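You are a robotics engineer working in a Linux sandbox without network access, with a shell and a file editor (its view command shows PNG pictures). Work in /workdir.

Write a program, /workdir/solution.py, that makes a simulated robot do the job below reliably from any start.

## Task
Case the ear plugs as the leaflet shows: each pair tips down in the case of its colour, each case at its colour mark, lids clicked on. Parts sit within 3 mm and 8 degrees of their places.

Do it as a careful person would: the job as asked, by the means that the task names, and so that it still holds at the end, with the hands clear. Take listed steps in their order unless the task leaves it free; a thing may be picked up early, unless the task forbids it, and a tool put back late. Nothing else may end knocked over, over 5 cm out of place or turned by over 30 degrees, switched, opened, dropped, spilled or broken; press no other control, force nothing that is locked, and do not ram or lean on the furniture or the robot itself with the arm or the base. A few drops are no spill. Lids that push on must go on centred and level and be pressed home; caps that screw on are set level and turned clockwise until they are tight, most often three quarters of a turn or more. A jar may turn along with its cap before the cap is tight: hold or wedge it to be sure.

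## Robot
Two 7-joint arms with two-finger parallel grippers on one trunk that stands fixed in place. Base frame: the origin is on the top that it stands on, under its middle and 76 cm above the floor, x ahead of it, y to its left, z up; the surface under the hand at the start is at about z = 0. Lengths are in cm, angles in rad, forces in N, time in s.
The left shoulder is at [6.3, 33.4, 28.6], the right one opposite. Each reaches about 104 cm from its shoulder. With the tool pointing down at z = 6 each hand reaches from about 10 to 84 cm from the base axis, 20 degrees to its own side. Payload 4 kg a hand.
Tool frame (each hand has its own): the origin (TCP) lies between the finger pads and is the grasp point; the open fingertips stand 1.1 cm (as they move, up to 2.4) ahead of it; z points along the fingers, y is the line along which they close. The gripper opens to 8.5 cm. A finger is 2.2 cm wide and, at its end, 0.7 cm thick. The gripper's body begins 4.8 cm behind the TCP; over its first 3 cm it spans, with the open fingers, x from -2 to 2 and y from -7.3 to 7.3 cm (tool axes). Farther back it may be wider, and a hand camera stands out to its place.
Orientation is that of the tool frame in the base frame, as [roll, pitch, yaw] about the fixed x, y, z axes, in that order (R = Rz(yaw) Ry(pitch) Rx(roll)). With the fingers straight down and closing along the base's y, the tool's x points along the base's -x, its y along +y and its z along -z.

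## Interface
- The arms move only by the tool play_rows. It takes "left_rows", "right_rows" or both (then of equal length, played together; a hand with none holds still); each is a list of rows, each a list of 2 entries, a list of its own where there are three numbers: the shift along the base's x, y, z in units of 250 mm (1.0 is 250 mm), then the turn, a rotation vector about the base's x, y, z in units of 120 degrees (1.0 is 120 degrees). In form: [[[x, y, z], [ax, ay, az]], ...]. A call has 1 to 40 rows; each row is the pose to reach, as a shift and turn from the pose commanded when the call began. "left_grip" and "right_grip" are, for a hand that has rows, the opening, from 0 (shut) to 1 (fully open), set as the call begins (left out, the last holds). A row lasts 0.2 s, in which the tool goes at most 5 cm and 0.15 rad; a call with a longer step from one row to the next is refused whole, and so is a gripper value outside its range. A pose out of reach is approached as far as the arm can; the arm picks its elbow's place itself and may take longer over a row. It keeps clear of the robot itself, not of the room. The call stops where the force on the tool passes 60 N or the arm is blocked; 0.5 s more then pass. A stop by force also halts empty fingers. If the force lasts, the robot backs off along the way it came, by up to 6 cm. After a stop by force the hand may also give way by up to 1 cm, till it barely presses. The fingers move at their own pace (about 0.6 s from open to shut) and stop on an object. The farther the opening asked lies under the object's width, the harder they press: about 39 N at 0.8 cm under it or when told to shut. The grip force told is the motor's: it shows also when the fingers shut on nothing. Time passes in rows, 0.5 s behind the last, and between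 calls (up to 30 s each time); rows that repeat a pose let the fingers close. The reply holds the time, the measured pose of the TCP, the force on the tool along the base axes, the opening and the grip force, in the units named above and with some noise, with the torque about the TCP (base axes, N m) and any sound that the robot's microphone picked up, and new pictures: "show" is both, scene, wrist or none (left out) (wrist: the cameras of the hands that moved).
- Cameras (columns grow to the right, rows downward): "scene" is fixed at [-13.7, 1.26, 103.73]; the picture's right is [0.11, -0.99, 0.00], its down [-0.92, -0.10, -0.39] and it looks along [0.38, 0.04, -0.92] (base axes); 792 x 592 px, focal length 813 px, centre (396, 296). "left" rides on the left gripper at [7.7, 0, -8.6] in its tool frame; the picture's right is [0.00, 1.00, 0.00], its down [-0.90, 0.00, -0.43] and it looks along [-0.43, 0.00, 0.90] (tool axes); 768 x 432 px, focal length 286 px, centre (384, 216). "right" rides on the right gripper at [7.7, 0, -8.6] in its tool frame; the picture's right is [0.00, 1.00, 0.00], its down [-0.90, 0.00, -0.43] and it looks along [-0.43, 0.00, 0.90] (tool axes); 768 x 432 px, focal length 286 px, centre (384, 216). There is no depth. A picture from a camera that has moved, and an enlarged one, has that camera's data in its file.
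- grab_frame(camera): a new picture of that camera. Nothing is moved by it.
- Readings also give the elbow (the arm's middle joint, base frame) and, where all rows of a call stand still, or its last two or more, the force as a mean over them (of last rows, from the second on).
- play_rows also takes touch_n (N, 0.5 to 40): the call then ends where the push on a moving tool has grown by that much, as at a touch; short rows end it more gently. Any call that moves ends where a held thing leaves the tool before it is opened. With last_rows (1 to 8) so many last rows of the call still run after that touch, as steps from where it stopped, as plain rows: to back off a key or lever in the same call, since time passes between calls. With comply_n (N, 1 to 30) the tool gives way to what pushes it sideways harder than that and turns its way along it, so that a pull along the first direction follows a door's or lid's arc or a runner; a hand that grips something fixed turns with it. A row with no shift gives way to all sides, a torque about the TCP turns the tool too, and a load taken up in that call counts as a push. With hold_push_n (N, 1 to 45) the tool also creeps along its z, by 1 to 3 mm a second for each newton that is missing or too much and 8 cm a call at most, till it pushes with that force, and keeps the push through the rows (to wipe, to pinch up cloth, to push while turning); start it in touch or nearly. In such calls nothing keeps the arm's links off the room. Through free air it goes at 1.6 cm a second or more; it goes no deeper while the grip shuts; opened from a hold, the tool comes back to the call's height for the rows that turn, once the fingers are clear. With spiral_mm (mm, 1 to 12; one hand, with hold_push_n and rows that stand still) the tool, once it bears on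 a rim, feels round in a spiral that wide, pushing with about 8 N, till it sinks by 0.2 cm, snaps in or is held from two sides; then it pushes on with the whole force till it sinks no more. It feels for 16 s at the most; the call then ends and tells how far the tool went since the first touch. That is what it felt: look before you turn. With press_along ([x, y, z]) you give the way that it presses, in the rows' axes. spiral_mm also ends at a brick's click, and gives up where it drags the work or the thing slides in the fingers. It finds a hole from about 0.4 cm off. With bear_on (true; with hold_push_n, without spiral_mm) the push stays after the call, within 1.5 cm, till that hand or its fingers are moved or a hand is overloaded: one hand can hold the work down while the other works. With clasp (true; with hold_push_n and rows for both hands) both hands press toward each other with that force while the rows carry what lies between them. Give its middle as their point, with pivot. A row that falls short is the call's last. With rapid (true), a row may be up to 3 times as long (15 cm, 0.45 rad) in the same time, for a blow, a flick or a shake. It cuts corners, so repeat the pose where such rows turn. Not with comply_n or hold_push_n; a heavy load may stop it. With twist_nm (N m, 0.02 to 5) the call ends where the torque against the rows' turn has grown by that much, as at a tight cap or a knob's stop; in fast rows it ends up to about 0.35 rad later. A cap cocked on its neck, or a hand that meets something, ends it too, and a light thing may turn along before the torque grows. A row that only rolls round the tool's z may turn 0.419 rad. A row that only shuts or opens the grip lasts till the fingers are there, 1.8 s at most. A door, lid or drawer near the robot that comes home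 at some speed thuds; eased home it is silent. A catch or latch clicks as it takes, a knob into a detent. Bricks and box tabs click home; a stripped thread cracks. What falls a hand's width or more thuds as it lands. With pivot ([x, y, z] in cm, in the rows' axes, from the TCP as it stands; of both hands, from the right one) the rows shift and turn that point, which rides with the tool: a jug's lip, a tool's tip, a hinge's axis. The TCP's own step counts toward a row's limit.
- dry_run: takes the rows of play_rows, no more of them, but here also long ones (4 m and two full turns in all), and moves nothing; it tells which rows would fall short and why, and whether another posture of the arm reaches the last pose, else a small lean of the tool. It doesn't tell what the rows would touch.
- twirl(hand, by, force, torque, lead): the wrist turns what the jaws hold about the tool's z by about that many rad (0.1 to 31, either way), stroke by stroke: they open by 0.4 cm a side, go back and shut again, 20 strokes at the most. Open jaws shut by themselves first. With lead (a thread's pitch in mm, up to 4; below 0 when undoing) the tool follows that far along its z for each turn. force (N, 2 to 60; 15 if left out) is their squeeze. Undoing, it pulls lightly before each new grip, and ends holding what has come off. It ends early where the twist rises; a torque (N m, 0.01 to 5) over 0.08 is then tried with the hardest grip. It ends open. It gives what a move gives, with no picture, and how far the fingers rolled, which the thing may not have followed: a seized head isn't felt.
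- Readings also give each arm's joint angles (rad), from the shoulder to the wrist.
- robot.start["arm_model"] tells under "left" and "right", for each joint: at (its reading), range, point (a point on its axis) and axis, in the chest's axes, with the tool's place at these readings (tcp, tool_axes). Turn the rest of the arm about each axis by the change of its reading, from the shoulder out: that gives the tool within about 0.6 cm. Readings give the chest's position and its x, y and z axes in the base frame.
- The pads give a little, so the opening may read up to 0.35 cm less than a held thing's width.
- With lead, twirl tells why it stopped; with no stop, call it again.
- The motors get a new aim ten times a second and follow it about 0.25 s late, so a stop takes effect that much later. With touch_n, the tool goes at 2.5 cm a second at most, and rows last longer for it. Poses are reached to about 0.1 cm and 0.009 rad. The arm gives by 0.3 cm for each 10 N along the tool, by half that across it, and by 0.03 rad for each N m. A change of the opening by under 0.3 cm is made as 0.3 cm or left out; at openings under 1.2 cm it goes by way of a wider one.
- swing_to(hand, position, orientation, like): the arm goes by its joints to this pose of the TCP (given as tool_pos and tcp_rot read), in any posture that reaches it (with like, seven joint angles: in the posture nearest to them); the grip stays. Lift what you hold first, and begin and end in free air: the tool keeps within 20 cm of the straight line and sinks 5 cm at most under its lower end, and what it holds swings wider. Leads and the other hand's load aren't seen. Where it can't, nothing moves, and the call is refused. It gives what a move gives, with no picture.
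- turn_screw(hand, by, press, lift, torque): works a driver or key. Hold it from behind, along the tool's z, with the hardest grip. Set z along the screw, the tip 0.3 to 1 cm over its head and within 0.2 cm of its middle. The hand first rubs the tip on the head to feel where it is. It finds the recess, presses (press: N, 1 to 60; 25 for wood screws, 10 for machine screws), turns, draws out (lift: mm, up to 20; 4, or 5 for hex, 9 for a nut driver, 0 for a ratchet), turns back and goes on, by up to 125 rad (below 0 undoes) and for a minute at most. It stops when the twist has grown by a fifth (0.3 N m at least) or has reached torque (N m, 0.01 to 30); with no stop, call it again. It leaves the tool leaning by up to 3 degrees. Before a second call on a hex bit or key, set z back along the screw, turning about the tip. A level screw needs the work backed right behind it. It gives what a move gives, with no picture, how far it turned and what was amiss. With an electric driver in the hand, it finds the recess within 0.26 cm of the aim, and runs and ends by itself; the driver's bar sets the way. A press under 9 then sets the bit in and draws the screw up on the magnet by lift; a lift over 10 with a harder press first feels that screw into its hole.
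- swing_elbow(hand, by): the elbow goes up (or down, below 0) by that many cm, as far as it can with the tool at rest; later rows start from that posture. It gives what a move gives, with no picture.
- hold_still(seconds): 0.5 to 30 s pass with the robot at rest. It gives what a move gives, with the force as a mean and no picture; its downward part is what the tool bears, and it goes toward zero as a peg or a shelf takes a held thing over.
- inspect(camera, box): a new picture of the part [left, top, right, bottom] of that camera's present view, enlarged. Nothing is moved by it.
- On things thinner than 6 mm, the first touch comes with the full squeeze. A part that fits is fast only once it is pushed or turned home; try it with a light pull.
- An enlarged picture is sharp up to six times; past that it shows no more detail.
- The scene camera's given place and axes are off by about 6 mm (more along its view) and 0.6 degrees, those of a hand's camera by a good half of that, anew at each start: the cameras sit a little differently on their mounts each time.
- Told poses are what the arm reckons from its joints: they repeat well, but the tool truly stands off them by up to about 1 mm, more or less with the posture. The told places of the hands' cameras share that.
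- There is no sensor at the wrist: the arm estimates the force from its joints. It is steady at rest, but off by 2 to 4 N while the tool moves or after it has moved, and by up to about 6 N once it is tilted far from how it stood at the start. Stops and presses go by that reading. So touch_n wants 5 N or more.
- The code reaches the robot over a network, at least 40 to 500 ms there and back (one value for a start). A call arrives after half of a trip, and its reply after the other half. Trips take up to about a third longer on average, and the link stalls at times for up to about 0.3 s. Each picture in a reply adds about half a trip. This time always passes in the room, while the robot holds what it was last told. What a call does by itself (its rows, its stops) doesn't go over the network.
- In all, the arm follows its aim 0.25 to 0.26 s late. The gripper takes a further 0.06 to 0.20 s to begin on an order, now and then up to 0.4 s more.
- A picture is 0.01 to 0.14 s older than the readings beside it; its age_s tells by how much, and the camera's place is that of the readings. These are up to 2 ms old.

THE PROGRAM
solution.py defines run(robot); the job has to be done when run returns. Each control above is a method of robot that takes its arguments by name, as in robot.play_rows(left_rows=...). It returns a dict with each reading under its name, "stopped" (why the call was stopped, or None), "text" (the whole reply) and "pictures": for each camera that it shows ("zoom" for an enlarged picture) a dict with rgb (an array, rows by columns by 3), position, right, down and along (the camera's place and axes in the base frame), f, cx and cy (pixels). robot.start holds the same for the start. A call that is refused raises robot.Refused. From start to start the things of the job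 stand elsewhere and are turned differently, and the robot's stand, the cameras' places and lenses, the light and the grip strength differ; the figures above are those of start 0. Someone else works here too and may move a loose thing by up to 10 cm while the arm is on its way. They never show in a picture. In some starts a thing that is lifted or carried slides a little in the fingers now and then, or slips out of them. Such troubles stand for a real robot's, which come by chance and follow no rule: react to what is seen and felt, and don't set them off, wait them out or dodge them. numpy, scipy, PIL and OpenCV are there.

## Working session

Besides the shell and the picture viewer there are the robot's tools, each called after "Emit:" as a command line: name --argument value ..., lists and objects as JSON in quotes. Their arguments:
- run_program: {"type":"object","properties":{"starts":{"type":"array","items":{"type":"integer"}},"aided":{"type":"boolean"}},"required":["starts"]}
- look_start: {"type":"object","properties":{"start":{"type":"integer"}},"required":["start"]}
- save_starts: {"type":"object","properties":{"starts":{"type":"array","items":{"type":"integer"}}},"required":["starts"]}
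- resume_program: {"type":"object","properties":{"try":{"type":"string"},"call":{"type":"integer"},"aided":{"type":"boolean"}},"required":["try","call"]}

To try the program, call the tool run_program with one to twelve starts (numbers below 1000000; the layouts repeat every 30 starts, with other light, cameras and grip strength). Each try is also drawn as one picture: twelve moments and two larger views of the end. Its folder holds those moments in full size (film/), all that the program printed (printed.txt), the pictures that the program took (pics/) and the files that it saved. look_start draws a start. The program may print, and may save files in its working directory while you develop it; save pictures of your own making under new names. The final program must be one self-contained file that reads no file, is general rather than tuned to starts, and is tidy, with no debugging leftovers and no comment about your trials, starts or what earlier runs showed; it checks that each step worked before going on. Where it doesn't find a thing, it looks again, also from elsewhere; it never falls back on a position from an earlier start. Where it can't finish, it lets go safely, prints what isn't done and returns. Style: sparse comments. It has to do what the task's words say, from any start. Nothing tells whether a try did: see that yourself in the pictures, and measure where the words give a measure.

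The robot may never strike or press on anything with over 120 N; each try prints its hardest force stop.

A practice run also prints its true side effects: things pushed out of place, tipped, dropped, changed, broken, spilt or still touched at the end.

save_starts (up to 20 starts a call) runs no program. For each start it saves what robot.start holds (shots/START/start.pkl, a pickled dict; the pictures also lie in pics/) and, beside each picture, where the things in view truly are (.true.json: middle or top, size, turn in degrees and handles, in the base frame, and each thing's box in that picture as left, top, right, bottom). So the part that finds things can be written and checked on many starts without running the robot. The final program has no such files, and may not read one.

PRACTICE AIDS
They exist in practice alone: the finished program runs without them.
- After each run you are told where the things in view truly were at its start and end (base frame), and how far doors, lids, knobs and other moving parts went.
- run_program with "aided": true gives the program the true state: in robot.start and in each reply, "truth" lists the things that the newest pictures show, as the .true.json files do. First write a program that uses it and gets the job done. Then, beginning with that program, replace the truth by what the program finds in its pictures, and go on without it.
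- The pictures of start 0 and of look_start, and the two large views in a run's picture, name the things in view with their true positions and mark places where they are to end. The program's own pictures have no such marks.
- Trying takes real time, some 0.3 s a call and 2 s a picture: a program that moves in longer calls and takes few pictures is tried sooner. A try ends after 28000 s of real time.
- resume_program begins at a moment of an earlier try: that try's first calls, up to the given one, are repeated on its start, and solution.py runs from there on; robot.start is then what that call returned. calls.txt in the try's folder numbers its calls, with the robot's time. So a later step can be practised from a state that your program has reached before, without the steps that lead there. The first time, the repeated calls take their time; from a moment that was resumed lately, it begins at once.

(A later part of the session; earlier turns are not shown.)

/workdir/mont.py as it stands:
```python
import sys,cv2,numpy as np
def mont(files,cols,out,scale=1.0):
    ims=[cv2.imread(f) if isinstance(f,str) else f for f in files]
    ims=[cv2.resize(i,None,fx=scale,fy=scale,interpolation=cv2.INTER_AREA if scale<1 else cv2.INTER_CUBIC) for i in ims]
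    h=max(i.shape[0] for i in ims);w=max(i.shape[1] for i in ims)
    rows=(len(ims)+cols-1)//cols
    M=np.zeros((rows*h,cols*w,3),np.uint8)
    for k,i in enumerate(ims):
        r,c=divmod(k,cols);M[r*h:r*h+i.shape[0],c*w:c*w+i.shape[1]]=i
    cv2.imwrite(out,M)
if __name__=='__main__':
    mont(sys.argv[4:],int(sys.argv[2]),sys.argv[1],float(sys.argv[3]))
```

View /workdir/v/a.png

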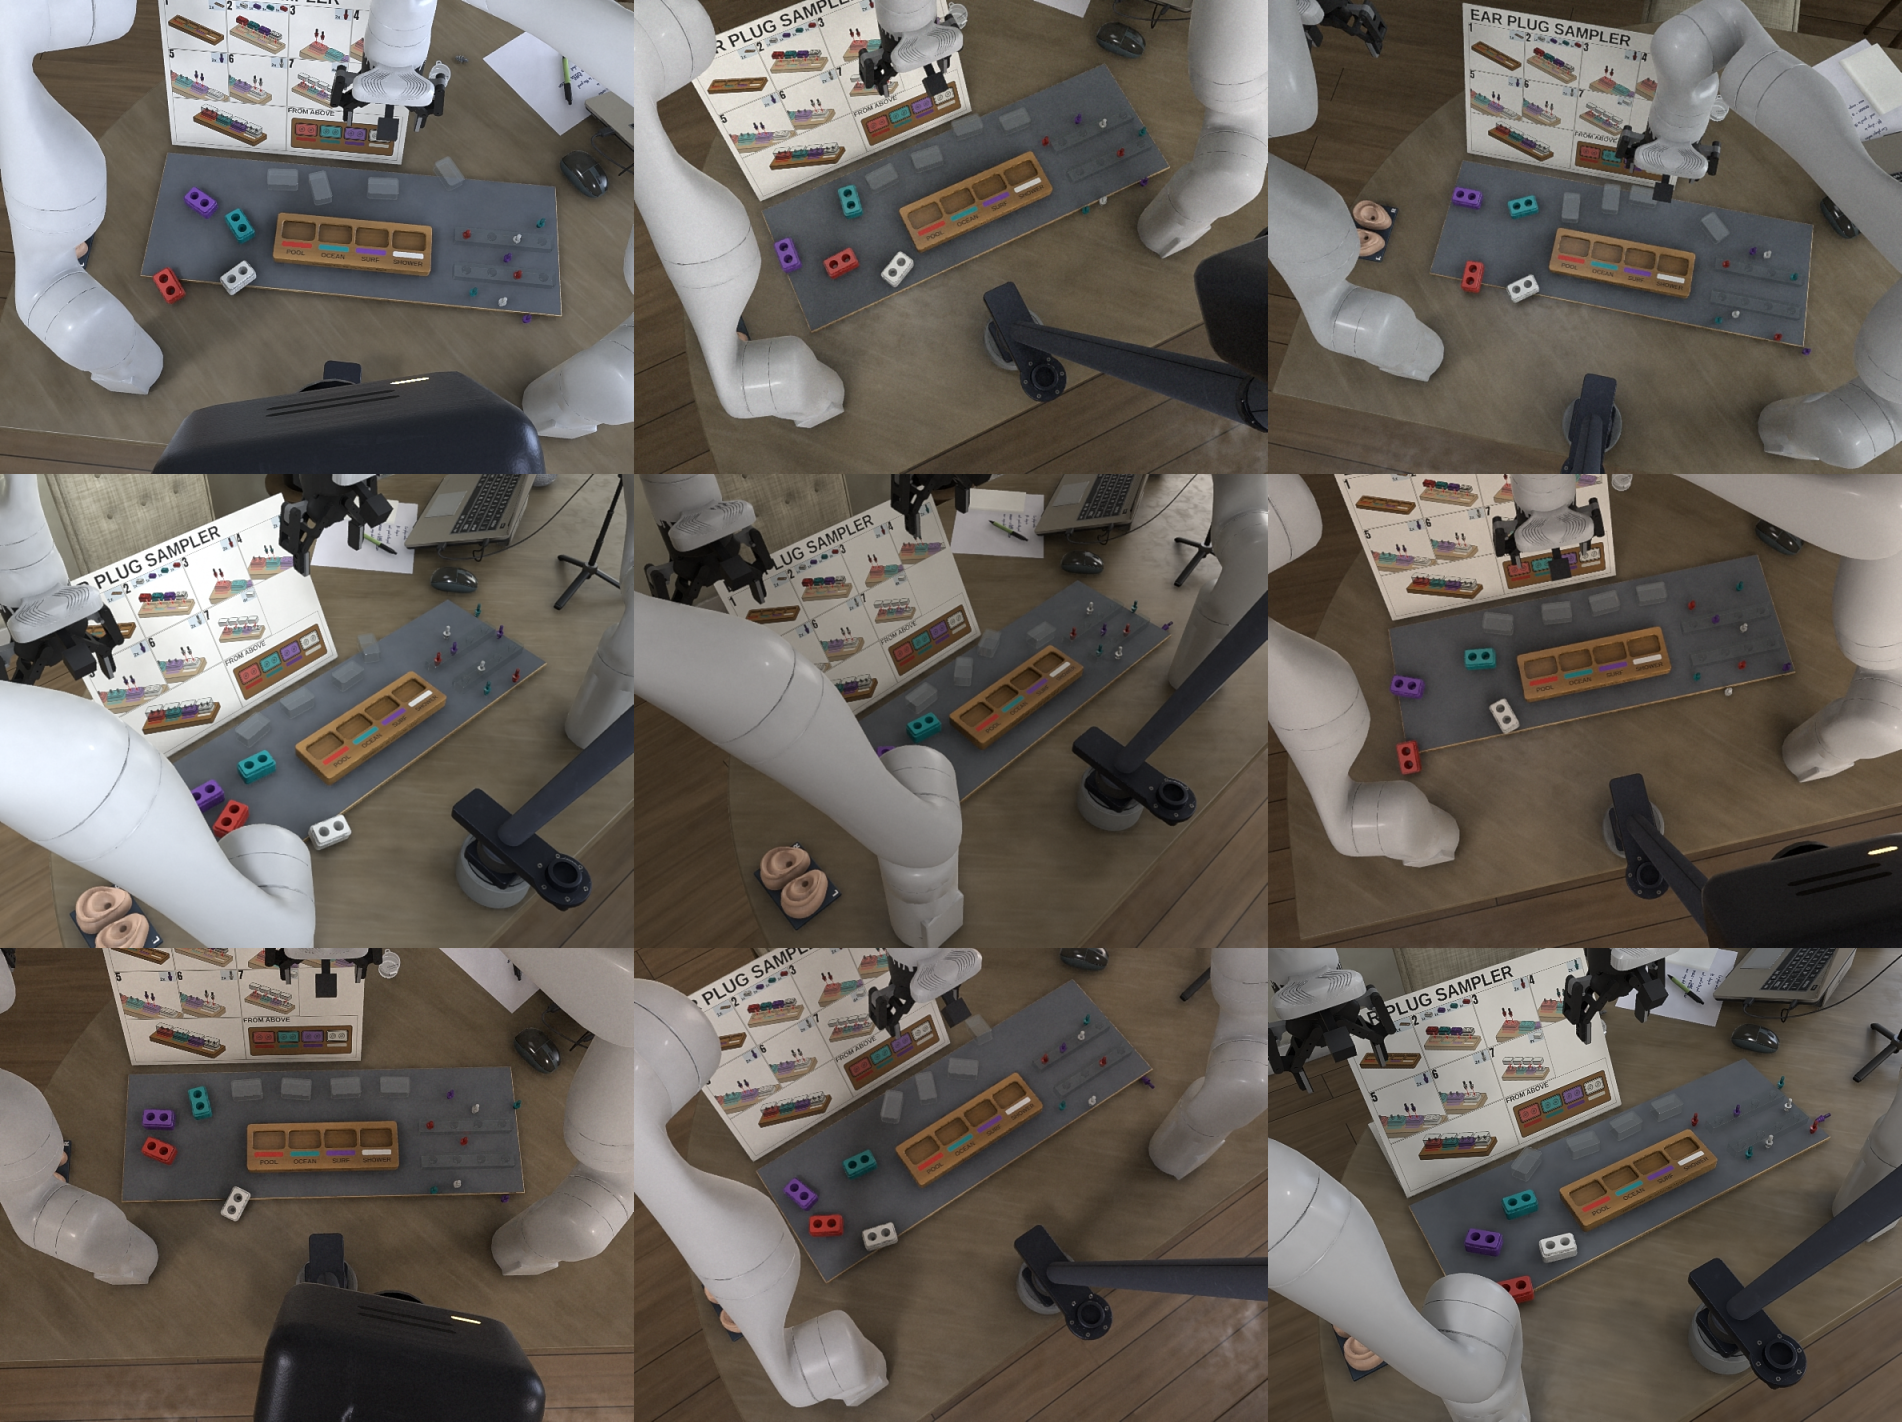

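View /workdir/v/b.png

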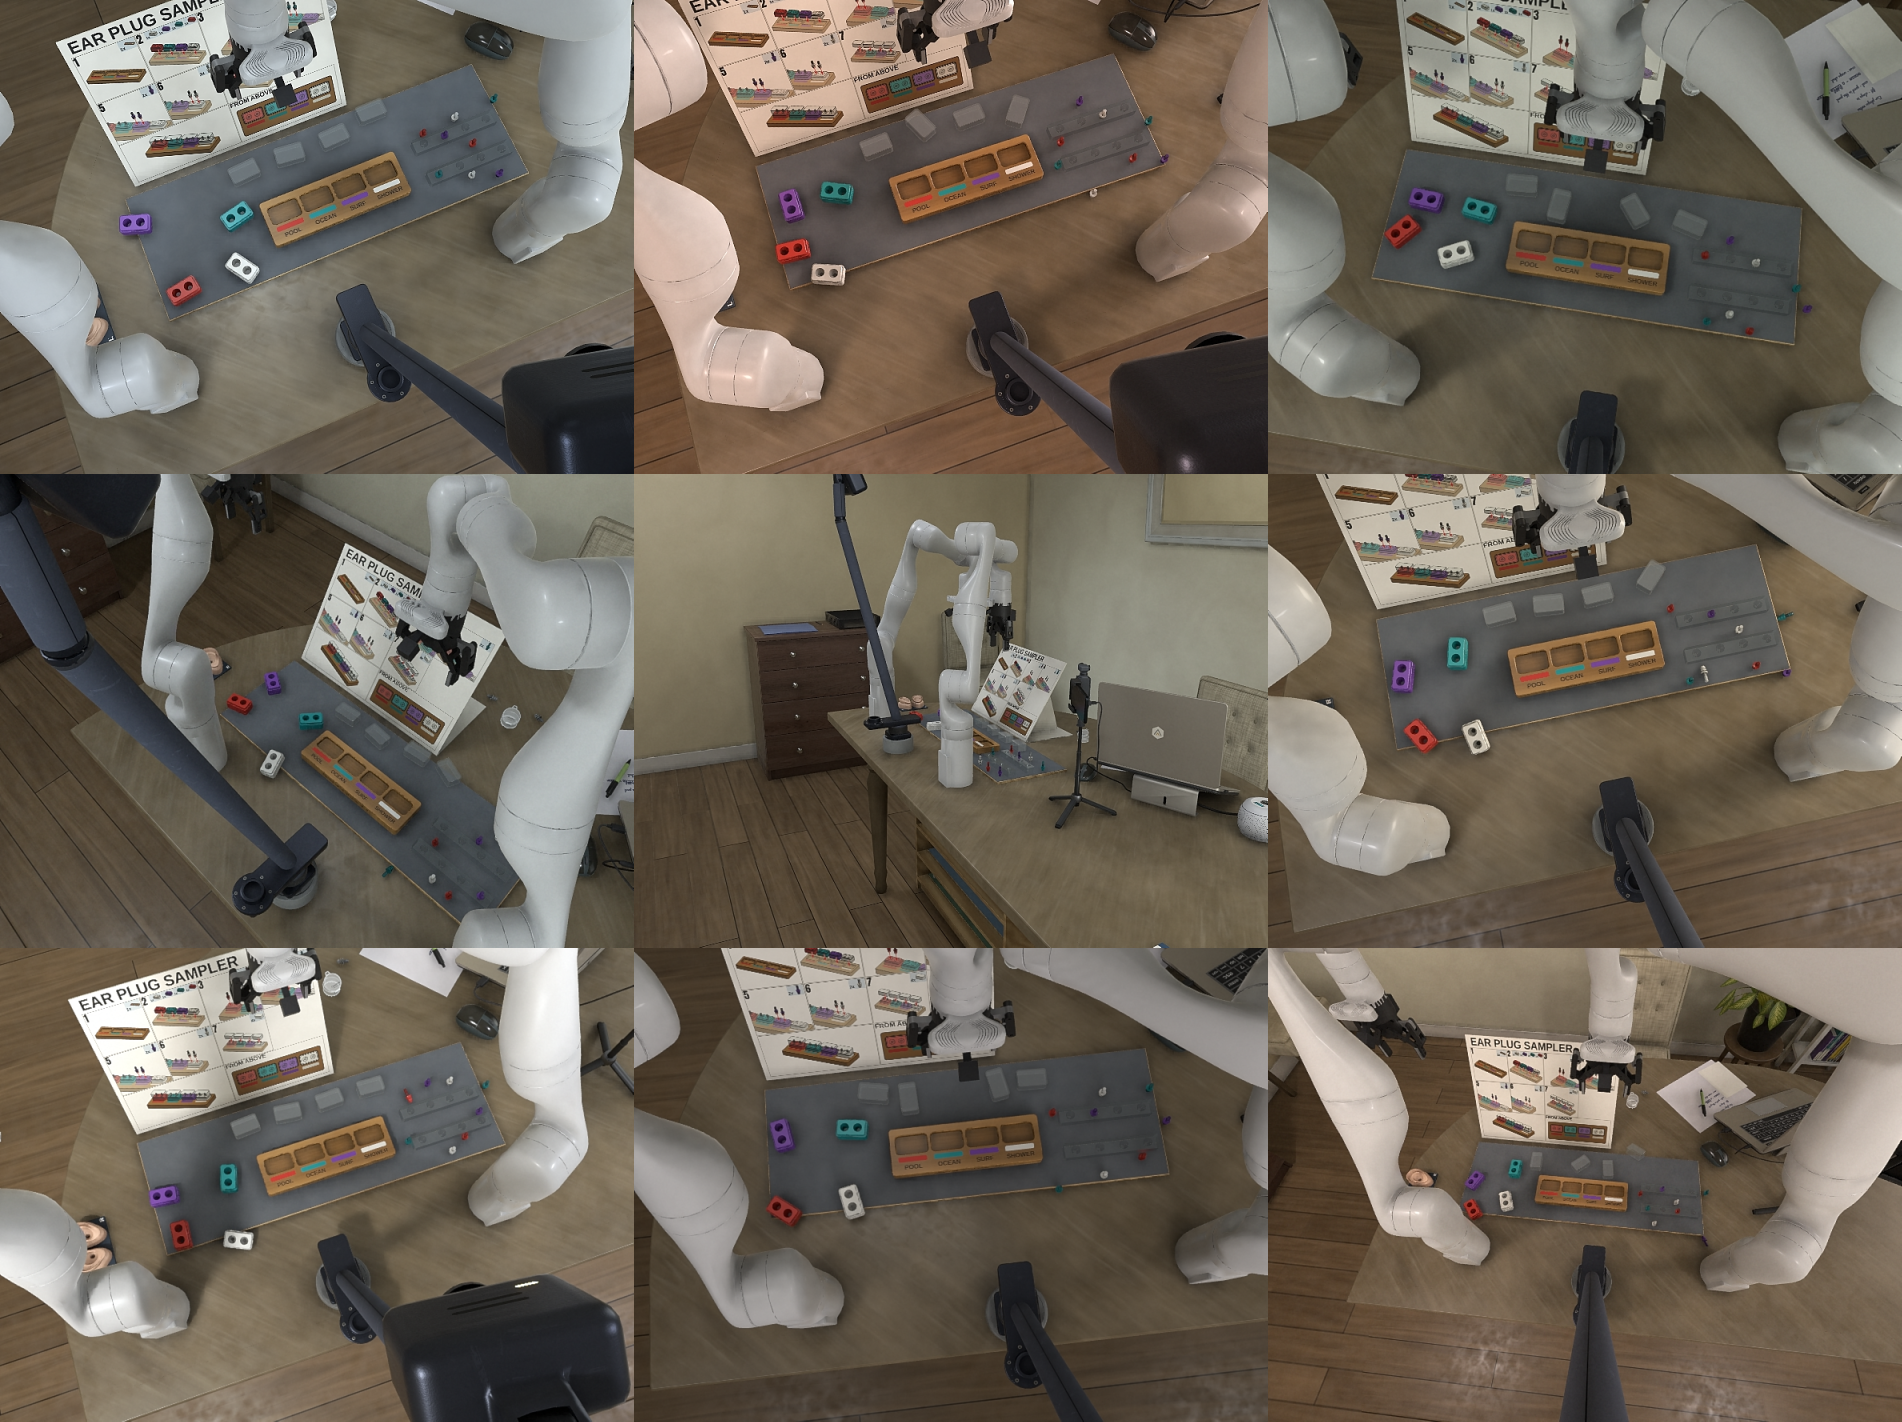

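```bash
cd /workdir; cat > tr.py <<'E'
import json,pickle,numpy as np
def truth(s):
    out=[]
    for c in ('scene','right','left'):
        try: t=json.load(open(f'shots/{s}/pics/000_{c}.true.json'))['things']
        except Exception as e: continue
        for x in t:
            if not any(o['centre']==x['centre'] for o in out): out.append(x)
    return out
if __name__=='__main__':
  names=set()
  for s in range(30):
    T=truth(s)
    st=pickle.load(open(f'shots/{s}/start.pkl','rb'))
    print(s,'L',st['left_tool_pos'],'R',st['right_tool_pos'],'f',[round(p['f']) for p in st['pictures'].values()],[p['rgb'].shape[:2] for p in st['pictures'].values()], st['chest position'])
    for n in ('sample case','sample ear plug','sample case lid'):
        print('   ',n[7:],' '.join(f"({x['centre'][0]},{x['centre'][1]},{x['centre'][2]}" + (f" T{x['tilt']} y{x['yaw']:.0f}" if x['tilt'] else '')+")" for x in T if x['name']==n))
    names|={x['name'] for x in T}
  print(names)
E
python3 tr.py
```

```text
0 L [44.96, 43.79, 32.61] R [37.52, -2.37, 27.71] f [813, 286, 286] [(592, 792), (432, 768), (432, 768)] [-0.02, 0.0, 28.57]
    case (19.0,29.6,1.8 T12 y-142) (30.8,19.5,2.1) (34.5,26.9,2.1) (21.5,18.4,2.1)
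    ear plug (26.3,-27.4,2.6) (32.7,-19.0,2.6) (22.7,-20.3,2.4) (36.2,-31.6,2.4) (19.3,-29.1,1.5) (29.3,-25.9,2.4) (21.5,-25.0,2.4) (32.7,-27.4,2.6)
    case lid (40.3,13.2,2.1) (39.3,6.5,2.1) (40.3,-4.4,2.1) (44.4,-15.8,2.1)
1 L [53.61, 45.06, 27.74] R [37.6, -0.3, 26.58] f [813, 286, 286] [(592, 792), (432, 768), (432, 768)] [0.01, 0.0, 28.58]
    case (24.1,20.8,2.1) (33.8,15.0,2.1) (29.4,28.5,2.1) (19.0,12.5,2.1)
    ear plug (21.3,-32.4,2.6) (29.2,-21.4,2.4) (14.7,-21.9,1.5) (23.3,-38.2,2.4) (14.9,-33.9,1.5) (30.6,-28.9,2.4) (14.9,-25.5,1.5) (27.7,-32.4,2.6)
    case lid (35.3,8.2,2.1) (35.3,-0.6,2.1) (38.0,-9.9,2.1) (35.3,-18.2,2.1)
2 L [45.44, 47.05, 33.56] R [37.45, -3.27, 26.84] f [754, 286, 286] [(592, 792), (432, 768), (432, 768)] [0.01, 0.01, 28.57]
    case (21.3,26.6,2.1) (36.6,20.6,2.1) (36.3,31.6,2.1) (20.9,17.0,2.1)
    ear plug (21.1,-29.8,2.4) (32.7,-19.0,2.6) (22.0,-19.0,2.4) (32.7,-31.6,2.6) (19.7,-35.3,1.5) (36.3,-23.7,2.4) (23.7,-21.9,2.4) (36.1,-26.4,2.4)
    case lid (38.2,11.5,2.1) (41.5,4.3,2.1) (43.2,-1.8,2.1) (39.5,-16.0,2.1)
3 L [42.42, 34.0, 26.47] R [37.61, -2.3, 31.66] f [813, 286, 286] [(592, 792), (432, 768), (432, 768)] [-0.01, 0.01, 28.6]
    case (29.3,23.0,2.1) (34.7,14.5,2.1) (35.1,23.8,2.1) (18.9,13.3,1.7 T14 y-103)
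    ear plug (21.3,-31.5,2.4) (32.7,-24.0,2.6) (22.5,-25.3,2.4) (37.8,-41.1,1.5) (30.4,-38.4,2.4) (32.7,-28.2,2.6) (26.3,-28.2,2.6) (36.6,-30.7,2.4)
    case lid (41.0,10.5,2.1) (41.0,1.3,2.1) (40.3,-9.4,2.1) (43.2,-17.1,2.1)
4 L [43.23, 32.96, 31.02] R [37.54, 1.36, 33.98] f [748, 286, 286] [(592, 792), (432, 768), (432, 768)] [-0.0, -0.0, 28.6]
    case (30.0,12.3,2.1) (28.5,21.6,2.1)
    ear plug (21.3,-32.4,2.6) (27.7,-24.0,2.6) (21.3,-24.0,2.6) (24.7,-39.7,2.4) (17.7,-41.5,0.6 T79 y2) (24.6,-29.6,2.4) (18.5,-26.3,2.4) (30.4,-32.6,2.4)
    case lid (35.3,8.2,2.1) (35.1,-1.8,2.1) (37.3,-10.7,2.1) (32.1,-19.7,2.1)
5 L [50.69, 48.68, 33.15] R [37.31, 4.73, 29.43] f [813, 286, 286] [(592, 792), (432, 768), (432, 768)] [-0.01, -0.0, 28.58]
    case (19.7,34.5,1.9 T17 y-2) (34.7,19.5,2.1) (32.3,32.9,2.1) (23.4,17.2,2.1)
    ear plug (23.4,-25.5,2.4) (36.4,-19.8,2.4) (23.0,-17.2,2.4) (38.1,-29.3,2.4) (21.4,-33.1,2.4) (32.7,-23.2,2.6) (19.4,-22.1,1.5) (30.1,-27.7,2.4)
    case lid (40.5,15.1,2.1) (40.3,4.4,2.1) (40.3,-4.4,2.1) (40.3,-13.2,2.1)
6 L [41.5, 47.07, 32.91] R [37.6, -0.03, 34.65] f [813, 286, 286] [(592, 792), (432, 768), (432, 768)] [-0.01, 0.0, 28.58]
    case (24.3,28.5,2.1) (33.1,21.6,2.1) (30.1,28.8,2.1) (14.5,15.1,1.8 T13 y151)
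    ear plug (24.7,-24.8,2.4) (27.7,-19.0,2.6) (16.0,-18.9,2.4) (31.3,-34.8,2.4) (14.4,-31.2,1.5) (33.5,-23.1,2.4) (17.0,-23.0,2.4) (30.7,-27.3,2.4)
    case lid (35.3,13.2,2.1) (35.3,4.4,2.1) (35.3,-4.4,2.1) (35.3,-13.2,2.1)
7 L [50.73, 46.33, 27.53] R [37.59, -2.05, 30.12] f [813, 286, 286] [(592, 792), (432, 768), (432, 768)] [-0.0, 0.01, 28.59]
    case (28.6,24.9,2.1) (34.7,14.5,2.1) (35.8,25.6,2.1) (21.9,18.5,2.1)
    ear plug (26.3,-32.4,2.6) (32.7,-24.0,2.6) (23.6,-21.1,2.4) (35.0,-35.6,2.4) (18.9,-37.6,0.6 T79 y125) (32.7,-28.2,2.6) (21.3,-26.0,2.4) (32.7,-32.4,2.6)
    case lid (40.7,3.9,2.1) (40.3,-3.1,2.1) (39.7,-10.8,2.1) (44.9,-18.0,2.0 T17 y-8)
8 L [44.21, 31.64, 31.58] R [37.41, -3.78, 28.87] f [812, 286, 286] [(592, 792), (432, 768), (432, 768)] [0.02, 0.0, 28.58]
    case (21.3,22.4,2.1) (34.7,14.5,2.1) (31.2,22.6,2.1) (24.5,13.2,2.1)
    ear plug (22.9,-37.6,2.4) (35.0,-20.6,2.4) (24.1,-24.0,2.4) (35.0,-40.9,1.5) (24.8,-42.2,0.6 T79 y170) (32.7,-28.2,2.6) (24.3,-28.6,2.4) (29.3,-37.3,2.4)
    case lid (41.5,9.7,2.1) (40.3,-0.6,2.1) (40.3,-9.4,2.1) (40.3,-18.2,2.1)
9 L [48.41, 51.98, 32.27] R [37.62, 0.97, 28.23] f [813, 286, 286] [(592, 792), (432, 768), (432, 768)] [0.0, -0.0, 28.59]
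    case (19.3,25.7,2.1) (28.2,12.4,2.1) (33.8,29.5,2.1) (19.1,14.9,2.1)
    ear plug (24.4,-32.4,2.4) (29.6,-24.8,2.4) (21.3,-24.0,2.6) (30.8,-39.9,2.4) (17.3,-34.3,2.4) (27.7,-28.2,2.6) (18.9,-29.5,2.4) (30.3,-31.6,2.4)
    case lid (35.3,8.2,2.1) (35.3,-0.6,2.1) (35.3,-9.4,2.1) (37.3,-17.7,2.1)
10 L [51.24, 39.0, 27.63] R [37.23, -5.6, 32.6] f [796, 286, 286] [(592, 792), (432, 768), (432, 768)] [-0.0, -0.0, 28.59]
    case (26.6,27.5,2.1) (34.3,17.4,2.1) (34.6,25.6,2.1) (20.7,22.9,2.1)
    ear plug (23.2,-34.3,2.4) (30.3,-23.3,2.4) (26.3,-21.2,2.4) (28.9,-39.8,2.4) (21.2,-39.5,2.4) (36.6,-29.5,2.4) (19.6,-25.4,1.5) (32.7,-32.4,2.6)
    case lid (40.3,8.2,2.1) (41.7,-0.6,2.1) (40.3,-9.4,2.1) (38.5,-18.1,2.1)
11 L [42.85, 45.77, 25.71] R [37.33, 4.64, 29.93] f [813, 286, 286] [(592, 792), (432, 768), (432, 768)] [0.0, -0.01, 28.58]
    case (29.0,36.4,2.1) (34.7,24.5,2.1) (35.1,33.8,2.1) (26.5,26.8,2.1)
    ear plug (21.3,-22.3,2.4) (32.7,-14.0,2.6) (21.8,-15.4,2.4) (29.5,-29.3,2.4) (26.6,-31.5,1.5) (36.0,-17.9,2.4) (23.5,-18.9,2.4) (32.7,-22.4,2.6)
    case lid (40.3,18.2,2.1) (37.6,11.3,2.1) (38.7,-1.5,2.1) (37.8,-10.9,2.1)
12 L [46.27, 62.95, 26.4] R [37.52, 2.15, 28.44] f [666, 286, 286] [(592, 792), (432, 768), (432, 768)] [-0.0, 0.01, 28.57]
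    case (20.2,38.2,2.1) (28.2,22.9,2.1) (29.8,37.4,2.1) (14.5,20.9,1.8 T14 y-162)
    ear plug (17.5,-22.5,2.4) (24.0,-14.7,2.4) (14.0,-11.6,0.6 T79 y102) (31.4,-29.4,2.4) (21.3,-26.6,2.6) (30.1,-20.5,2.4) (17.9,-18.6,2.4) (33.5,-22.6,2.4)
    case lid (35.3,18.2,2.1) (35.3,9.4,2.1) (37.8,0.3,2.1) (38.6,-7.2,2.1)
13 L [45.89, 42.76, 27.49] R [37.62, 0.71, 31.64] f [813, 286, 286] [(592, 792), (432, 768), (432, 768)] [-0.0, 0.01, 28.58]
    case (16.4,25.9,2.1) (32.5,16.7,2.1) (28.4,27.6,2.1) (18.2,12.1,2.1)
    ear plug (16.9,-31.7,2.4) (30.4,-21.9,2.4) (23.9,-21.5,2.4) (32.0,-38.1,2.4) (18.3,-36.5,2.4) (29.7,-28.0,2.4) (17.0,-26.3,2.4) (32.7,-29.9,2.4)
    case lid (35.3,8.2,2.1) (35.3,-0.6,2.1) (35.3,-9.4,2.1) (35.3,-18.2,2.1)
14 L [44.93, 45.84, 33.2] R [37.63, 0.19, 32.3] f [813, 286, 286] [(592, 792), (432, 768), (432, 768)] [-0.0, 0.01, 28.59]
    case (21.9,30.3,2.1) (34.9,21.7,2.1) (32.8,31.6,2.1) (19.8,21.2,1.9 T15 y-170)
    ear plug (22.1,-28.7,2.4) (35.2,-16.5,2.4) (21.8,-16.8,2.4) (30.1,-36.6,0.6 T79 y4) (19.9,-33.9,1.5) (32.7,-23.2,2.6) (22.6,-19.8,1.5 T79 y-94) (29.0,-27.4,2.4)
    case lid (40.3,13.2,2.1) (40.3,4.4,2.1) (40.3,-4.4,2.1) (41.7,-14.4,2.1)
15 L [44.7, 45.93, 34.3] R [45.83, -3.59, 26.04] f [744, 286, 286] [(592, 792), (432, 768), (432, 768)] [-0.0, 0.01, 28.58]
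    case (18.2,26.2,2.1) (26.1,14.4,2.1) (26.6,27.3,2.1) (13.9,16.1,1.7 T13 y66)
    ear plug (19.3,-32.3,2.4) (31.3,-25.0,1.5 T79 y110) (22.0,-21.4,2.4) (28.5,-40.9,1.5) (23.3,-37.0,2.4) (32.4,-29.5,2.4) (17.4,-28.9,2.4) (31.3,-33.9,2.4)
    case lid (35.3,8.2,2.1) (35.3,-0.6,2.1) (35.3,-9.4,2.1) (35.3,-18.2,2.1)
16 L [47.22, 53.93, 26.22] R [37.27, 4.87, 25.97] f [813, 286, 286] [(592, 792), (432, 768), (432, 768)] [-0.0, -0.0, 28.57]
    case (21.4,37.3,2.1) (34.7,24.5,2.1) (35.0,36.9,2.1) (21.7,25.6,2.1)
    ear plug (23.9,-25.3,2.4) (33.6,-11.0,2.4) (20.0,-10.3,1.5) (36.2,-28.8,2.4) (30.1,-31.0,1.5) (32.7,-18.2,2.6) (21.4,-18.2,2.4) (36.4,-20.4,2.4)
    case lid (40.9,20.1,2.1) (39.2,14.0,2.1) (40.0,-2.0,2.1) (40.3,-8.2,2.1)
17 L [49.36, 54.03, 25.42] R [37.6, 1.13, 30.2] f [362, 286, 286] [(592, 792), (432, 768), (432, 768)] [0.01, 0.01, 28.57]
    case (16.2,35.2,2.1) (30.3,25.8,2.1) (25.2,37.0,2.1) (19.7,26.4,2.1)
    ear plug (21.3,-22.4,2.6) (25.7,-11.9,2.4) (28.4,-31.3,1.5) (14.0,-30.2,0.6 T79 y118) (27.7,-18.2,2.6) (17.1,-15.9,2.4) (24.1,-22.2,2.4)
    case lid (33.5,19.9,2.1) (33.9,6.4,2.1) (32.9,-2.0,2.1) (40.0,-10.3,1.9 T17 y53)
18 L [40.61, 51.94, 35.5] R [37.61, 0.97, 26.53] f [758, 286, 286] [(592, 792), (432, 768), (432, 768)] [0.0, 0.01, 28.58]
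    case (14.8,28.6,1.9 T15 y-165) (29.7,14.5,2.1) (24.5,31.4,1.7 T17 y-172) (20.8,19.4,2.1)
    ear plug (16.6,-32.8,2.4) (24.0,-21.5,2.4) (14.9,-23.2,1.5) (24.4,-38.4,2.4) (14.7,-40.2,1.5) (18.5,-29.6,2.4) (19.4,-30.8,2.4) (29.8,-34.2,2.4)
    case lid (36.7,11.2,2.1) (36.2,2.4,2.1) (35.3,-9.4,2.1) (35.3,-18.2,2.1)
19 L [52.67, 40.16, 29.46] R [37.42, -3.79, 28.46] f [805, 286, 286] [(592, 792), (432, 768), (432, 768)] [-0.01, -0.0, 28.57]
    case (23.6,30.4,2.0 T18 y-147) (29.7,14.5,2.1) (32.0,21.7,2.1) (23.2,16.7,2.1)
    ear plug (17.7,-34.7,2.4) (31.7,-24.5,2.4) (14.7,-20.6,1.5) (25.7,-37.4,2.4) (20.0,-40.6,1.5) (30.5,-29.9,2.4) (23.6,-27.9,2.4) (27.7,-32.4,2.6)
    case lid (36.7,10.1,2.1) (34.1,-1.0,2.1) (36.8,-9.3,2.1) (36.1,-16.5,2.1)
20 L [42.84, 45.73, 29.42] R [37.63, -1.88, 31.93] f [792, 286, 286] [(592, 792), (432, 768), (432, 768)] [0.0, -0.02, 28.58]
    case (20.2,28.5,2.1) (28.0,12.5,2.1) (32.4,25.2,2.1) (14.6,17.1,1.7 T25 y-90)
    ear plug (16.5,-33.3,2.4) (27.7,-24.0,2.6) (17.4,-20.9,2.4) (26.6,-40.7,1.5) (18.9,-39.7,2.4) (27.7,-28.2,2.6) (21.3,-28.2,2.6) (30.7,-32.0,2.4)
    case lid (35.3,8.2,2.1) (35.3,-0.6,2.1) (37.1,-10.8,2.1) (35.3,-18.2,2.1)
21 L [37.55, 26.56, 35.65] R [37.6, -0.26, 35.23] f [682, 286, 286] [(592, 792), (432, 768), (432, 768)] [-0.01, -0.02, 28.57]
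    case (14.9,22.7,1.9 T17 y173) (26.9,15.9,2.1) (26.3,23.9,2.1) (14.1,11.2,1.8 T12 y-22)
    ear plug (16.3,-33.8,2.4) (27.7,-24.0,2.6) (17.0,-23.3,2.4) (32.7,-35.5,2.4) (25.0,-38.9,2.4) (31.2,-30.7,2.4) (14.8,-26.3,1.5) (27.7,-32.4,2.6)
    case lid (34.3,6.5,2.1) (35.3,-0.6,2.1) (35.9,-8.7,2.1) (37.1,-19.3,2.1)
22 L [46.09, 52.21, 26.49] R [37.64, 0.31, 31.64] f [813, 286, 286] [(592, 792), (432, 768), (432, 768)] [0.0, -0.02, 28.58]
    case (26.3,28.5,2.1) (34.7,19.5,2.1) (32.6,29.1,2.1) (21.1,23.7,2.1)
    ear plug (22.3,-26.9,2.4) (38.5,-18.8,2.4) (23.5,-17.0,2.4) (34.7,-35.6,1.5) (30.8,-29.7,2.4) (36.9,-22.8,2.4) (21.9,-24.0,2.4) (38.7,-26.2,2.4)
    case lid (40.3,13.2,2.1) (40.3,4.4,2.1) (41.1,-5.6,2.1) (43.5,-13.6,2.1)
23 L [43.98, 60.98, 28.17] R [37.43, 3.6, 31.54] f [740, 286, 286] [(592, 792), (432, 768), (432, 768)] [-0.01, -0.01, 28.6]
    case (25.2,33.0,2.1) (32.4,20.4,2.1) (37.0,30.2,2.1) (20.0,25.0,2.0 T16 y17)
    ear plug (22.4,-25.9,2.4) (32.7,-19.0,2.6) (29.0,-16.9,2.4) (31.2,-36.6,0.6 T79 y-167) (22.7,-29.5,1.5 T79 y137) (32.7,-23.2,2.6) (22.9,-22.3,2.4) (37.8,-24.9,2.4)
    case lid (40.0,16.6,2.1) (40.3,4.4,2.1) (40.3,-4.4,2.1) (40.3,-13.2,2.1)
24 L [45.49, 29.88, 32.01] R [37.45, -3.11, 27.05] f [635, 286, 286] [(592, 792), (432, 768), (432, 768)] [0.01, -0.01, 28.58]
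    case (18.1,22.4,2.1) (28.2,12.6,2.1) (24.9,23.2,2.1) (13.9,10.2,1.6 T20 y94)
    ear plug (17.9,-34.6,2.4) (33.6,-24.7,2.4) (17.2,-22.0,2.4) (24.5,-37.9,2.4) (20.8,-41.1,1.5) (27.7,-28.2,2.6) (17.6,-26.9,2.4) (33.5,-33.1,2.4)
    case lid (35.3,8.2,2.1) (36.4,-0.1,2.1) (35.3,-9.4,2.1) (39.0,-19.0,2.1)
25 L [45.22, 40.73, 35.67] R [37.58, 1.03, 29.71] f [813, 286, 286] [(592, 792), (432, 768), (432, 768)] [-0.0, 0.01, 28.57]
    case (17.6,29.0,2.1) (28.7,16.3,2.1) (29.4,26.5,2.1) (17.9,17.1,2.1)
    ear plug (14.1,-33.4,1.5) (32.3,-25.9,2.4) (18.1,-24.2,2.4) (24.3,-37.9,2.4) (21.8,-41.3,1.5) (27.7,-28.2,2.6) (17.8,-28.0,2.4) (24.1,-34.6,2.4)
    case lid (35.8,12.7,2.1) (36.7,4.8,2.1) (35.3,-9.4,2.1) (36.7,-19.1,2.1)
26 L [42.12, 50.1, 27.32] R [37.56, 2.43, 32.67] f [813, 286, 286] [(592, 792), (432, 768), (432, 768)] [0.01, 0.02, 28.59]
    case (27.1,37.6,2.1) (33.3,22.7,2.1) (34.6,35.7,2.1) (19.6,24.8,1.9 T16 y-3)
    ear plug (24.3,-25.1,2.4) (36.3,-11.6,2.4) (23.9,-11.7,2.4) (29.3,-27.6,2.4) (21.3,-28.3,2.4) (35.6,-19.6,2.4) (22.5,-19.9,2.4) (32.7,-22.4,2.6)
    case lid (40.3,18.2,2.1) (40.3,9.4,2.1) (40.3,0.6,2.1) (41.1,-9.1,2.1)
27 L [46.69, 41.84, 28.8] R [37.6, 0.8, 31.89] f [813, 286, 286] [(592, 792), (432, 768), (432, 768)] [-0.0, -0.0, 28.59]
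    case (14.2,26.3,1.8 T12 y148) (24.3,12.6,2.1) (27.6,20.4,2.1) (15.7,15.1,2.1)
    ear plug (21.3,-32.4,2.6) (24.1,-26.5,2.4) (14.0,-20.8,0.6 T87 y-94) (27.9,-40.8,1.5) (14.6,-38.3,1.5) (27.7,-28.2,2.6) (32.7,-33.9,2.4)
    case lid (35.3,8.2,2.1) (35.3,-0.6,2.1) (35.3,-9.4,2.1) (35.3,-18.2,2.1)
28 L [43.39, 45.24, 32.88] R [37.08, 6.22, 32.3] f [807, 286, 286] [(592, 792), (432, 768), (432, 768)] [-0.01, 0.0, 28.56]
    case (22.6,35.6,1.9 T18 y-25) (33.0,22.2,2.1) (30.9,32.5,2.1) (14.2,21.8,1.7 T20 y88)
    ear plug (18.2,-25.0,2.4) (31.8,-20.7,2.4) (18.4,-17.8,2.4) (27.0,-36.5,0.6 T84 y-173) (17.0,-35.7,1.5) (27.7,-23.2,2.6) (21.3,-23.2,2.6) (33.6,-26.9,2.4)
    case lid (35.3,13.2,2.1) (35.3,4.4,2.1) (35.3,-4.4,2.1) (35.3,-13.2,2.1)
29 L [43.42, 39.49, 30.47] R [37.6, -1.34, 27.76] f [813, 286, 286] [(592, 792), (432, 768), (432, 768)] [0.01, -0.01, 28.59]
    case (22.3,26.6,2.1) (34.7,19.5,2.1) (36.9,33.0,2.1) (28.0,17.5,2.1)
    ear plug (30.0,-27.1,2.4) (34.9,-16.4,2.4) (26.3,-16.3,2.4) (38.3,-32.4,2.4) (24.2,-30.6,2.4) (32.7,-23.2,2.6) (19.5,-25.3,1.5) (32.7,-27.4,2.6)
    case lid (40.3,13.2,2.1) (40.3,4.4,2.1) (40.3,-4.4,2.1) (40.3,-13.2,2.1)
{'sample case', 'sample case lid', 'sample stand', 'sampler leaflet', 'sample ear plug'}
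```

```bash
cd /workdir; python3 - <<'E'
from tr import *
for s in range(30):
    for x in truth(s):
        if x['name'] in('sample stand','sampler leaflet'): print(s,x)
E
cat > solution.py <<'E'
import numpy as np, cv2, pickle
from scipy.spatial.transform import Rotation as Ro
def run(robot):
    st=robot.start
    cur={h:(np.array(st[h+'_tool_pos']),Ro.from_euler('xyz',st[h+'_tcp_rot'])) for h in('left','right')}
    def go(h,p,R=None,**k):
        p0,R0=cur[h]; R=R0 if R is None else R
        d=np.array(p)-p0; w=(R*R0.inv()).as_rotvec()
        n=int(max(1,np.ceil(np.linalg.norm(d)/4),np.ceil(np.linalg.norm(w)/.13)))
        rows=[[list(d*(i+1)/n/25),list(w*(i+1)/n/(2*np.pi/3))] for i in range(n)]
        r=robot.play_rows(**{h+'_rows':rows},**k); cur[h]=(np.array(p,float),R); print(r['text']); return r
    def sv(n,r):
        for c,p in r['pictures'].items(): cv2.imwrite(f'{n}_{c}.png',p['rgb'][...,::-1])
    D=Ro.from_euler('xyz',[np.pi,0,np.pi])
    go('right',[30,-25,20],D)
    sv('leaf',robot.inspect(camera='scene',box=[200,0,520,210]))
    sv('leaf1',robot.inspect(camera='scene',box=[200,0,365,125]))
    sv('leaf2',robot.inspect(camera='scene',box=[355,0,520,125]))
    sv('leaf3',robot.inspect(camera='scene',box=[355,110,520,210]))
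    go('right',[30,-25,10],D,show='wrist')
    sv('pl',robot.inspect(camera='right',box=[256,60,512,204]))
    go('right',[33,-27.4,7],D,show='wrist')
    sv('pl2',robot.inspect(camera='right',box=[320,130,448,202]))
    go('right',[30,0,10],D,show='wrist')
    go('right',[38,0,8],D,show='wrist')
    sv('lid',robot.inspect(camera='right',box=[200,130,456,274]))
    go('right',[30,-25,20],D)
    go('left',[31,22,8],D,show='wrist')
    sv('case',robot.inspect(camera='left',box=[200,100,456,244]))
E
```

```text
4 {'name': 'sampler leaflet', 'centre': [51.0, 8.5, 13.3], 'size': [42.0, 19.3, 26.5], 'yaw': -90.0, 'tilt': 0, 'foot_top_z': [0.0, 26.5], 'box': [99, 14, 434, 302]}
4 {'name': 'sample stand', 'centre': [24.3, -5.0, 2.0], 'size': [26.2, 8.4, 2.2], 'yaw': -90.0, 'tilt': 0, 'foot_top_z': [0.9, 3.1], 'box': [394, 214, 562, 345]}
17 {'name': 'sampler leaflet', 'centre': [51.0, 18.5, 13.3], 'size': [42.0, 19.3, 26.5], 'yaw': -90.0, 'tilt': 0, 'foot_top_z': [0.0, 26.5], 'box': [246, 108, 439, 251]}
27 {'name': 'sampler leaflet', 'centre': [51.0, 8.5, 13.3], 'size': [42.0, 19.3, 26.5], 'yaw': -90.0, 'tilt': 0, 'foot_top_z': [0.0, 26.5], 'box': [383, 89, 618, 328]}
```

Emit:
run_program --starts '[0]' --aided true

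```text
start 0: the program ran to its end; ended at 15 s after 15 calls; force stops 0; side effects: none; picture: runs/004_start0/film.png
truly, at the start (base frame, cm): sample case middle [19.0, 29.6, 1.8], turned -142.0 degrees; sample ear plug middle [26.3, -27.4, 2.6], turned -90.0 degrees; sample ear plug middle [32.7, -19.0, 2.6], turned -90.0 degrees; sample case middle [30.8, 19.5, 2.1], turned 38.0 degrees; sample ear plug middle [22.7, -20.3, 2.4], turned -78.0 degrees; sample ear plug middle [36.2, -31.6, 2.4], turned 18.0 degrees; sample case middle [34.5, 26.9, 2.1], turned -121.0 degrees; sample ear plug middle [19.3, -29.1, 1.5], turned 32.0 degrees; sample ear plug middle [29.3, -25.9, 2.4], turned -53.0 degrees; sample case middle [21.5, 18.4, 2.1], turned 134.0 degrees; sample ear plug middle [21.5, -25.0, 2.4], turned -26.0 degrees; sample ear plug middle [32.7, -27.4, 2.6], turned -90.0 degrees; sample case lid middle [40.3, 13.2, 2.1], turned -86.0 degrees; sample case lid middle [39.3, 6.5, 2.1], turned 19.0 degrees; sample case lid middle [40.3, -4.4, 2.1], turned -87.0 degrees; sample case lid middle [44.4, -15.8, 2.1], turned -146.0 degrees
truly, at the end (base frame, cm): sample case middle [19.0, 29.6, 1.8], turned -142.0 degrees; sample ear plug middle [26.3, -27.4, 2.6], turned -90.0 degrees; sample ear plug middle [32.7, -19.0, 2.6], turned -90.0 degrees; sample case middle [30.8, 19.5, 2.1], turned 38.0 degrees; sample ear plug middle [22.7, -20.3, 2.4], turned -78.0 degrees; sample ear plug middle [36.2, -31.6, 2.4], turned 18.0 degrees; sample case middle [34.5, 26.9, 2.1], turned -121.0 degrees; sample ear plug middle [19.3, -29.1, 1.5], turned 32.0 degrees; sample ear plug middle [29.3, -25.9, 2.4], turned -53.0 degrees;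 sample case middle [21.5, 18.4, 2.1], turned 134.0 degrees; sample ear plug middle [21.5, -25.0, 2.4], turned -26.0 degrees; sample ear plug middle [32.7, -27.4, 2.6], turned -90.0 degrees; sample case lid middle [40.3, 13.2, 2.1], turned -86.0 degrees; sample case lid middle [39.3, 6.5, 2.1], turned 19.0 degrees; sample case lid middle [40.3, -4.4, 2.1], turned -87.0 degrees; sample case lid middle [44.4, -15.8, 2.1], turned -146.0 degrees
w: [19.19, -16.8, 65.09]
right joints allow a turn about the tool's z of: [6.283, -1.92]
chest position: [-0.02, 0.0, 28.57]
chest axes: [[1.0, 0.0001, 0.0], [-0.0001, 1.0, 0.0], [0.0, 0.0, 1.0]]
time: 8.7
left_tool_pos: [44.96, 43.79, 32.62]
left_tcp_rot: [3.14, 0.001, -3.142]
left_contact_force: [0.2, -0.4, 0.2]
left_ft_torque: [0.06, 0.05, 0.01]
left_grip_width: 8.51
left_grasp_force: 0.1
left_joint angles: [0.592, 0.387, 1.253, 1.564, -0.37, 1.457, -2.461]
left_elbow: [20.2, 24.59, 67.32]
right_tool_pos: [38.0, -0.06, 7.96]
right_tcp_rot: [3.141, -0.004, 3.141]
right_contact_force: [2.0, 0.8, 1.3]
right_ft_torque: [-0.23, 0.45, -0.02]
right_grip_width: 8.51
right_grasp_force: 0.0
right_joint angles: [0.756, 0.641, -0.059, 1.773, 0.049, 0.733, 2.302]
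right_elbow: [24.72, -16.19, 62.32]
right joints allow a turn about the tool's z of: [6.283, -1.745]
chest position: [-0.02, 0.0, 28.57]
chest axes: [[1.0, 0.0, 0.0], [0.0, 1.0, 0.0], [0.0, 0.0, 1.0]]
time: 11.2
left_tool_pos: [44.96, 43.78, 32.61]
left_tcp_rot: [3.14, 0.001, -3.142]
left_contact_force: [0.0, -0.3, 0.3]
left_ft_torque: [0.05, 0.02, 0.01]
left_grip_width: 8.51
left_grasp_force: 0.1
left_joint angles: [0.592, 0.389, 1.253, 1.562, -0.37, 1.457, -2.461]
left_elbow: [20.2, 24.59, 67.32]
right_tool_pos: [29.98, -24.99, 20.05]
right_tcp_rot: [3.138, 0.0, 3.14]
right_contact_force: [1.8, -0.1, 0.4]
right_ft_torque: [0.06, 0.35, -0.05]
right_grip_width: 8.51
right_grasp_force: 0.0
right_joint angles: [0.304, 0.017, -0.01, 2.229, -0.003, 0.894, 2.827]
right_elbow: [6.9, -33.3, 70.7]
right joints allow a turn about the tool's z of: [5.76, -0.175]
chest position: [-0.02, 0.0, 28.57]
chest axes: [[1.0, -0.0001, 0.0], [0.0001, 1.0, 0.0], [0.0, 0.0, 1.0]]
time: 14.4
left_tool_pos: [31.05, 21.94, 8.0]
left_tcp_rot: [3.14, 0.001, -3.142]
left_contact_force: [-0.7, 1.6, 1.4]
left_ft_torque: [-0.31, -0.03, -0.13]
left_grip_width: 8.51
left_grasp_force: 0.0
left_joint angles: [1.152, 0.51, 0.997, 2.398, -0.803, 0.604, -2.655]
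left_elbow: [15.29, 14.09, 65.0]
right_tool_pos: [29.99, -24.97, 20.04]
right_tcp_rot: [3.14, 0.0, 3.14]
right_contact_force: [1.8, 0.0, 0.4]
right_ft_torque: [0.05, 0.36, -0.06]
right_grip_width: 8.51
right_grasp_force: 0.0
right_joint angles: [0.304, 0.019, -0.012, 2.229, -0.002, 0.895, 2.824]
right_elbow: [6.9, -33.3, 70.7]
left joints allow a turn about the tool's z of: [6.283, -0.873]
chest position: [-0.02, 0.0, 28.57]
chest axes: [[1.0, 0.0, 0.0], [0.0, 1.0, 0.0], [0.0, 0.0, 1.0]]
```

```bash
cd /workdir; ls -R runs/004_start0; cat runs/004_start0/calls.txt; cd runs/004_start0; python3 ../../mont.py ../../v/a.png 2 1 leaf_zoom.png leaf1_zoom.png leaf2_zoom.png leaf3_zoom.png; cat pics/*zoom*.json | head -5
```

```text
runs/004_start0:
calls.txt
case_zoom.png
film
film.png
leaf1_zoom.png
leaf2_zoom.png
leaf3_zoom.png
leaf_zoom.png
lid_zoom.png
pics
pl2_zoom.png
pl_zoom.png
printed.txt
solution.py

runs/004_start0/film:
00_0s.png
01_0s.png
02_5s.png
03_5s.png
04_5s.png
05_5s.png
06_11s.png
07_11s.png
08_11s.png
09_11s.png
10_15s.png
11_15s.png

runs/004_start0/pics:
000_left.json
000_left.png
000_right.json
000_right.png
000_scene.json
000_scene.png
002_zoom.json
002_zoom.png
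003_zoom.json
003_zoom.png
004_zoom.json
004_zoom.png
005_zoom.json
005_zoom.png
006_right.json
006_right.png
007_zoom.json
007_zoom.png
008_right.json
008_right.png
010_zoom.json
010_zoom.png
011_right.json
011_right.png
012_right.json
012_right.png
013_zoom.json
013_zoom.png
016_left.json
016_left.png
017_zoom.json
017_zoom.png
1 2.1 s play_rows
2 2.2 s inspect
3 2.4 s inspect
4 2.5 s inspect
5 2.7 s inspect
6 4.0 s play_rows
7 4.1 s inspect
8 5.1 s play_rows
9 5.3 s inspect
10 7.5 s play_rows
11 8.7 s play_rows
12 8.9 s inspect
13 11.2 s play_rows
14 14.4 s play_rows
15 14.5 s inspect
{"position": [-13.7, 1.26, 103.73], "right": [0.1106, -0.9939, 0.0], "down": [-0.9163, -0.102, -0.3872], "along": [0.3849, 0.0428, -0.922], "f": 2012.8, "cx": 485.1, "cy": 732.6, "age_s": 0.097}{"position": [-13.7, 1.26, 103.73], "right": [0.1106, -0.9939, 0.0], "down": [-0.9163, -0.102, -0.3872], "along": [0.3849, 0.0428, -0.922], "f": 3851.6, "cx": 933.5, "cy": 1401.9, "age_s": 0.09}{"position": [-13.7, 1.26, 103.73], "right": [0.1106, -0.9939, 0.0], "down": [-0.9163, -0.102, -0.3872], "along": [0.3849, 0.0428, -0.922], "f": 3851.6, "cx": 199.5, "cy": 1401.9, "age_s": 0.094}{"position": [-13.7, 1.26, 103.73], "right": [0.1106, -0.9939, 0.0], "down": [-0.9163, -0.102, -0.3872], "along": [0.3849, 0.0428, -0.922], "f": 3903.6, "cx": 196.8, "cy": 948.8, "age_s": 0.111}{"position": [22.33, -25.03, 18.7], "right": [0.0012, 1.0, -0.0002], "down": [0.9031, -0.001, 0.4294], "along": [0.4294, -0.0006, -0.9031], "f": 856.6, "cx": 384.0, "cy": 468.0, "age_s": 0.11}{"position": [25.4, -27.46, 15.67], "right": [0.0007, 1.0, 0.0011], "down": [0.9031, -0.001, 0.4295], "along": [0.4295, 0.0007, -0.9031], "f": 1713.1, "cx": 384.0, "cy": 516.0, "age_s": 0.114}{"position": [30.44, -0.06, 16.68], "right":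 [0.0007, 1.0, -0.0002], "down": [0.9037, -0.0006, 0.4282], "along": [0.4282, -0.0005, -0.9037], "f": 856.6, "cx": 552.0, "cy": 258.0, "age_s": 0.104}{"position": [23.41, 21.96, 16.59], "right": [0.0005, 1.0, 0.0004], "down": [0.902, -0.0006, 0.4319], "along": [0.4319, 0.0002, -0.902], "f": 856.6, "cx": 552.0, "cy": 348.0, "age_s": 0.098}
```

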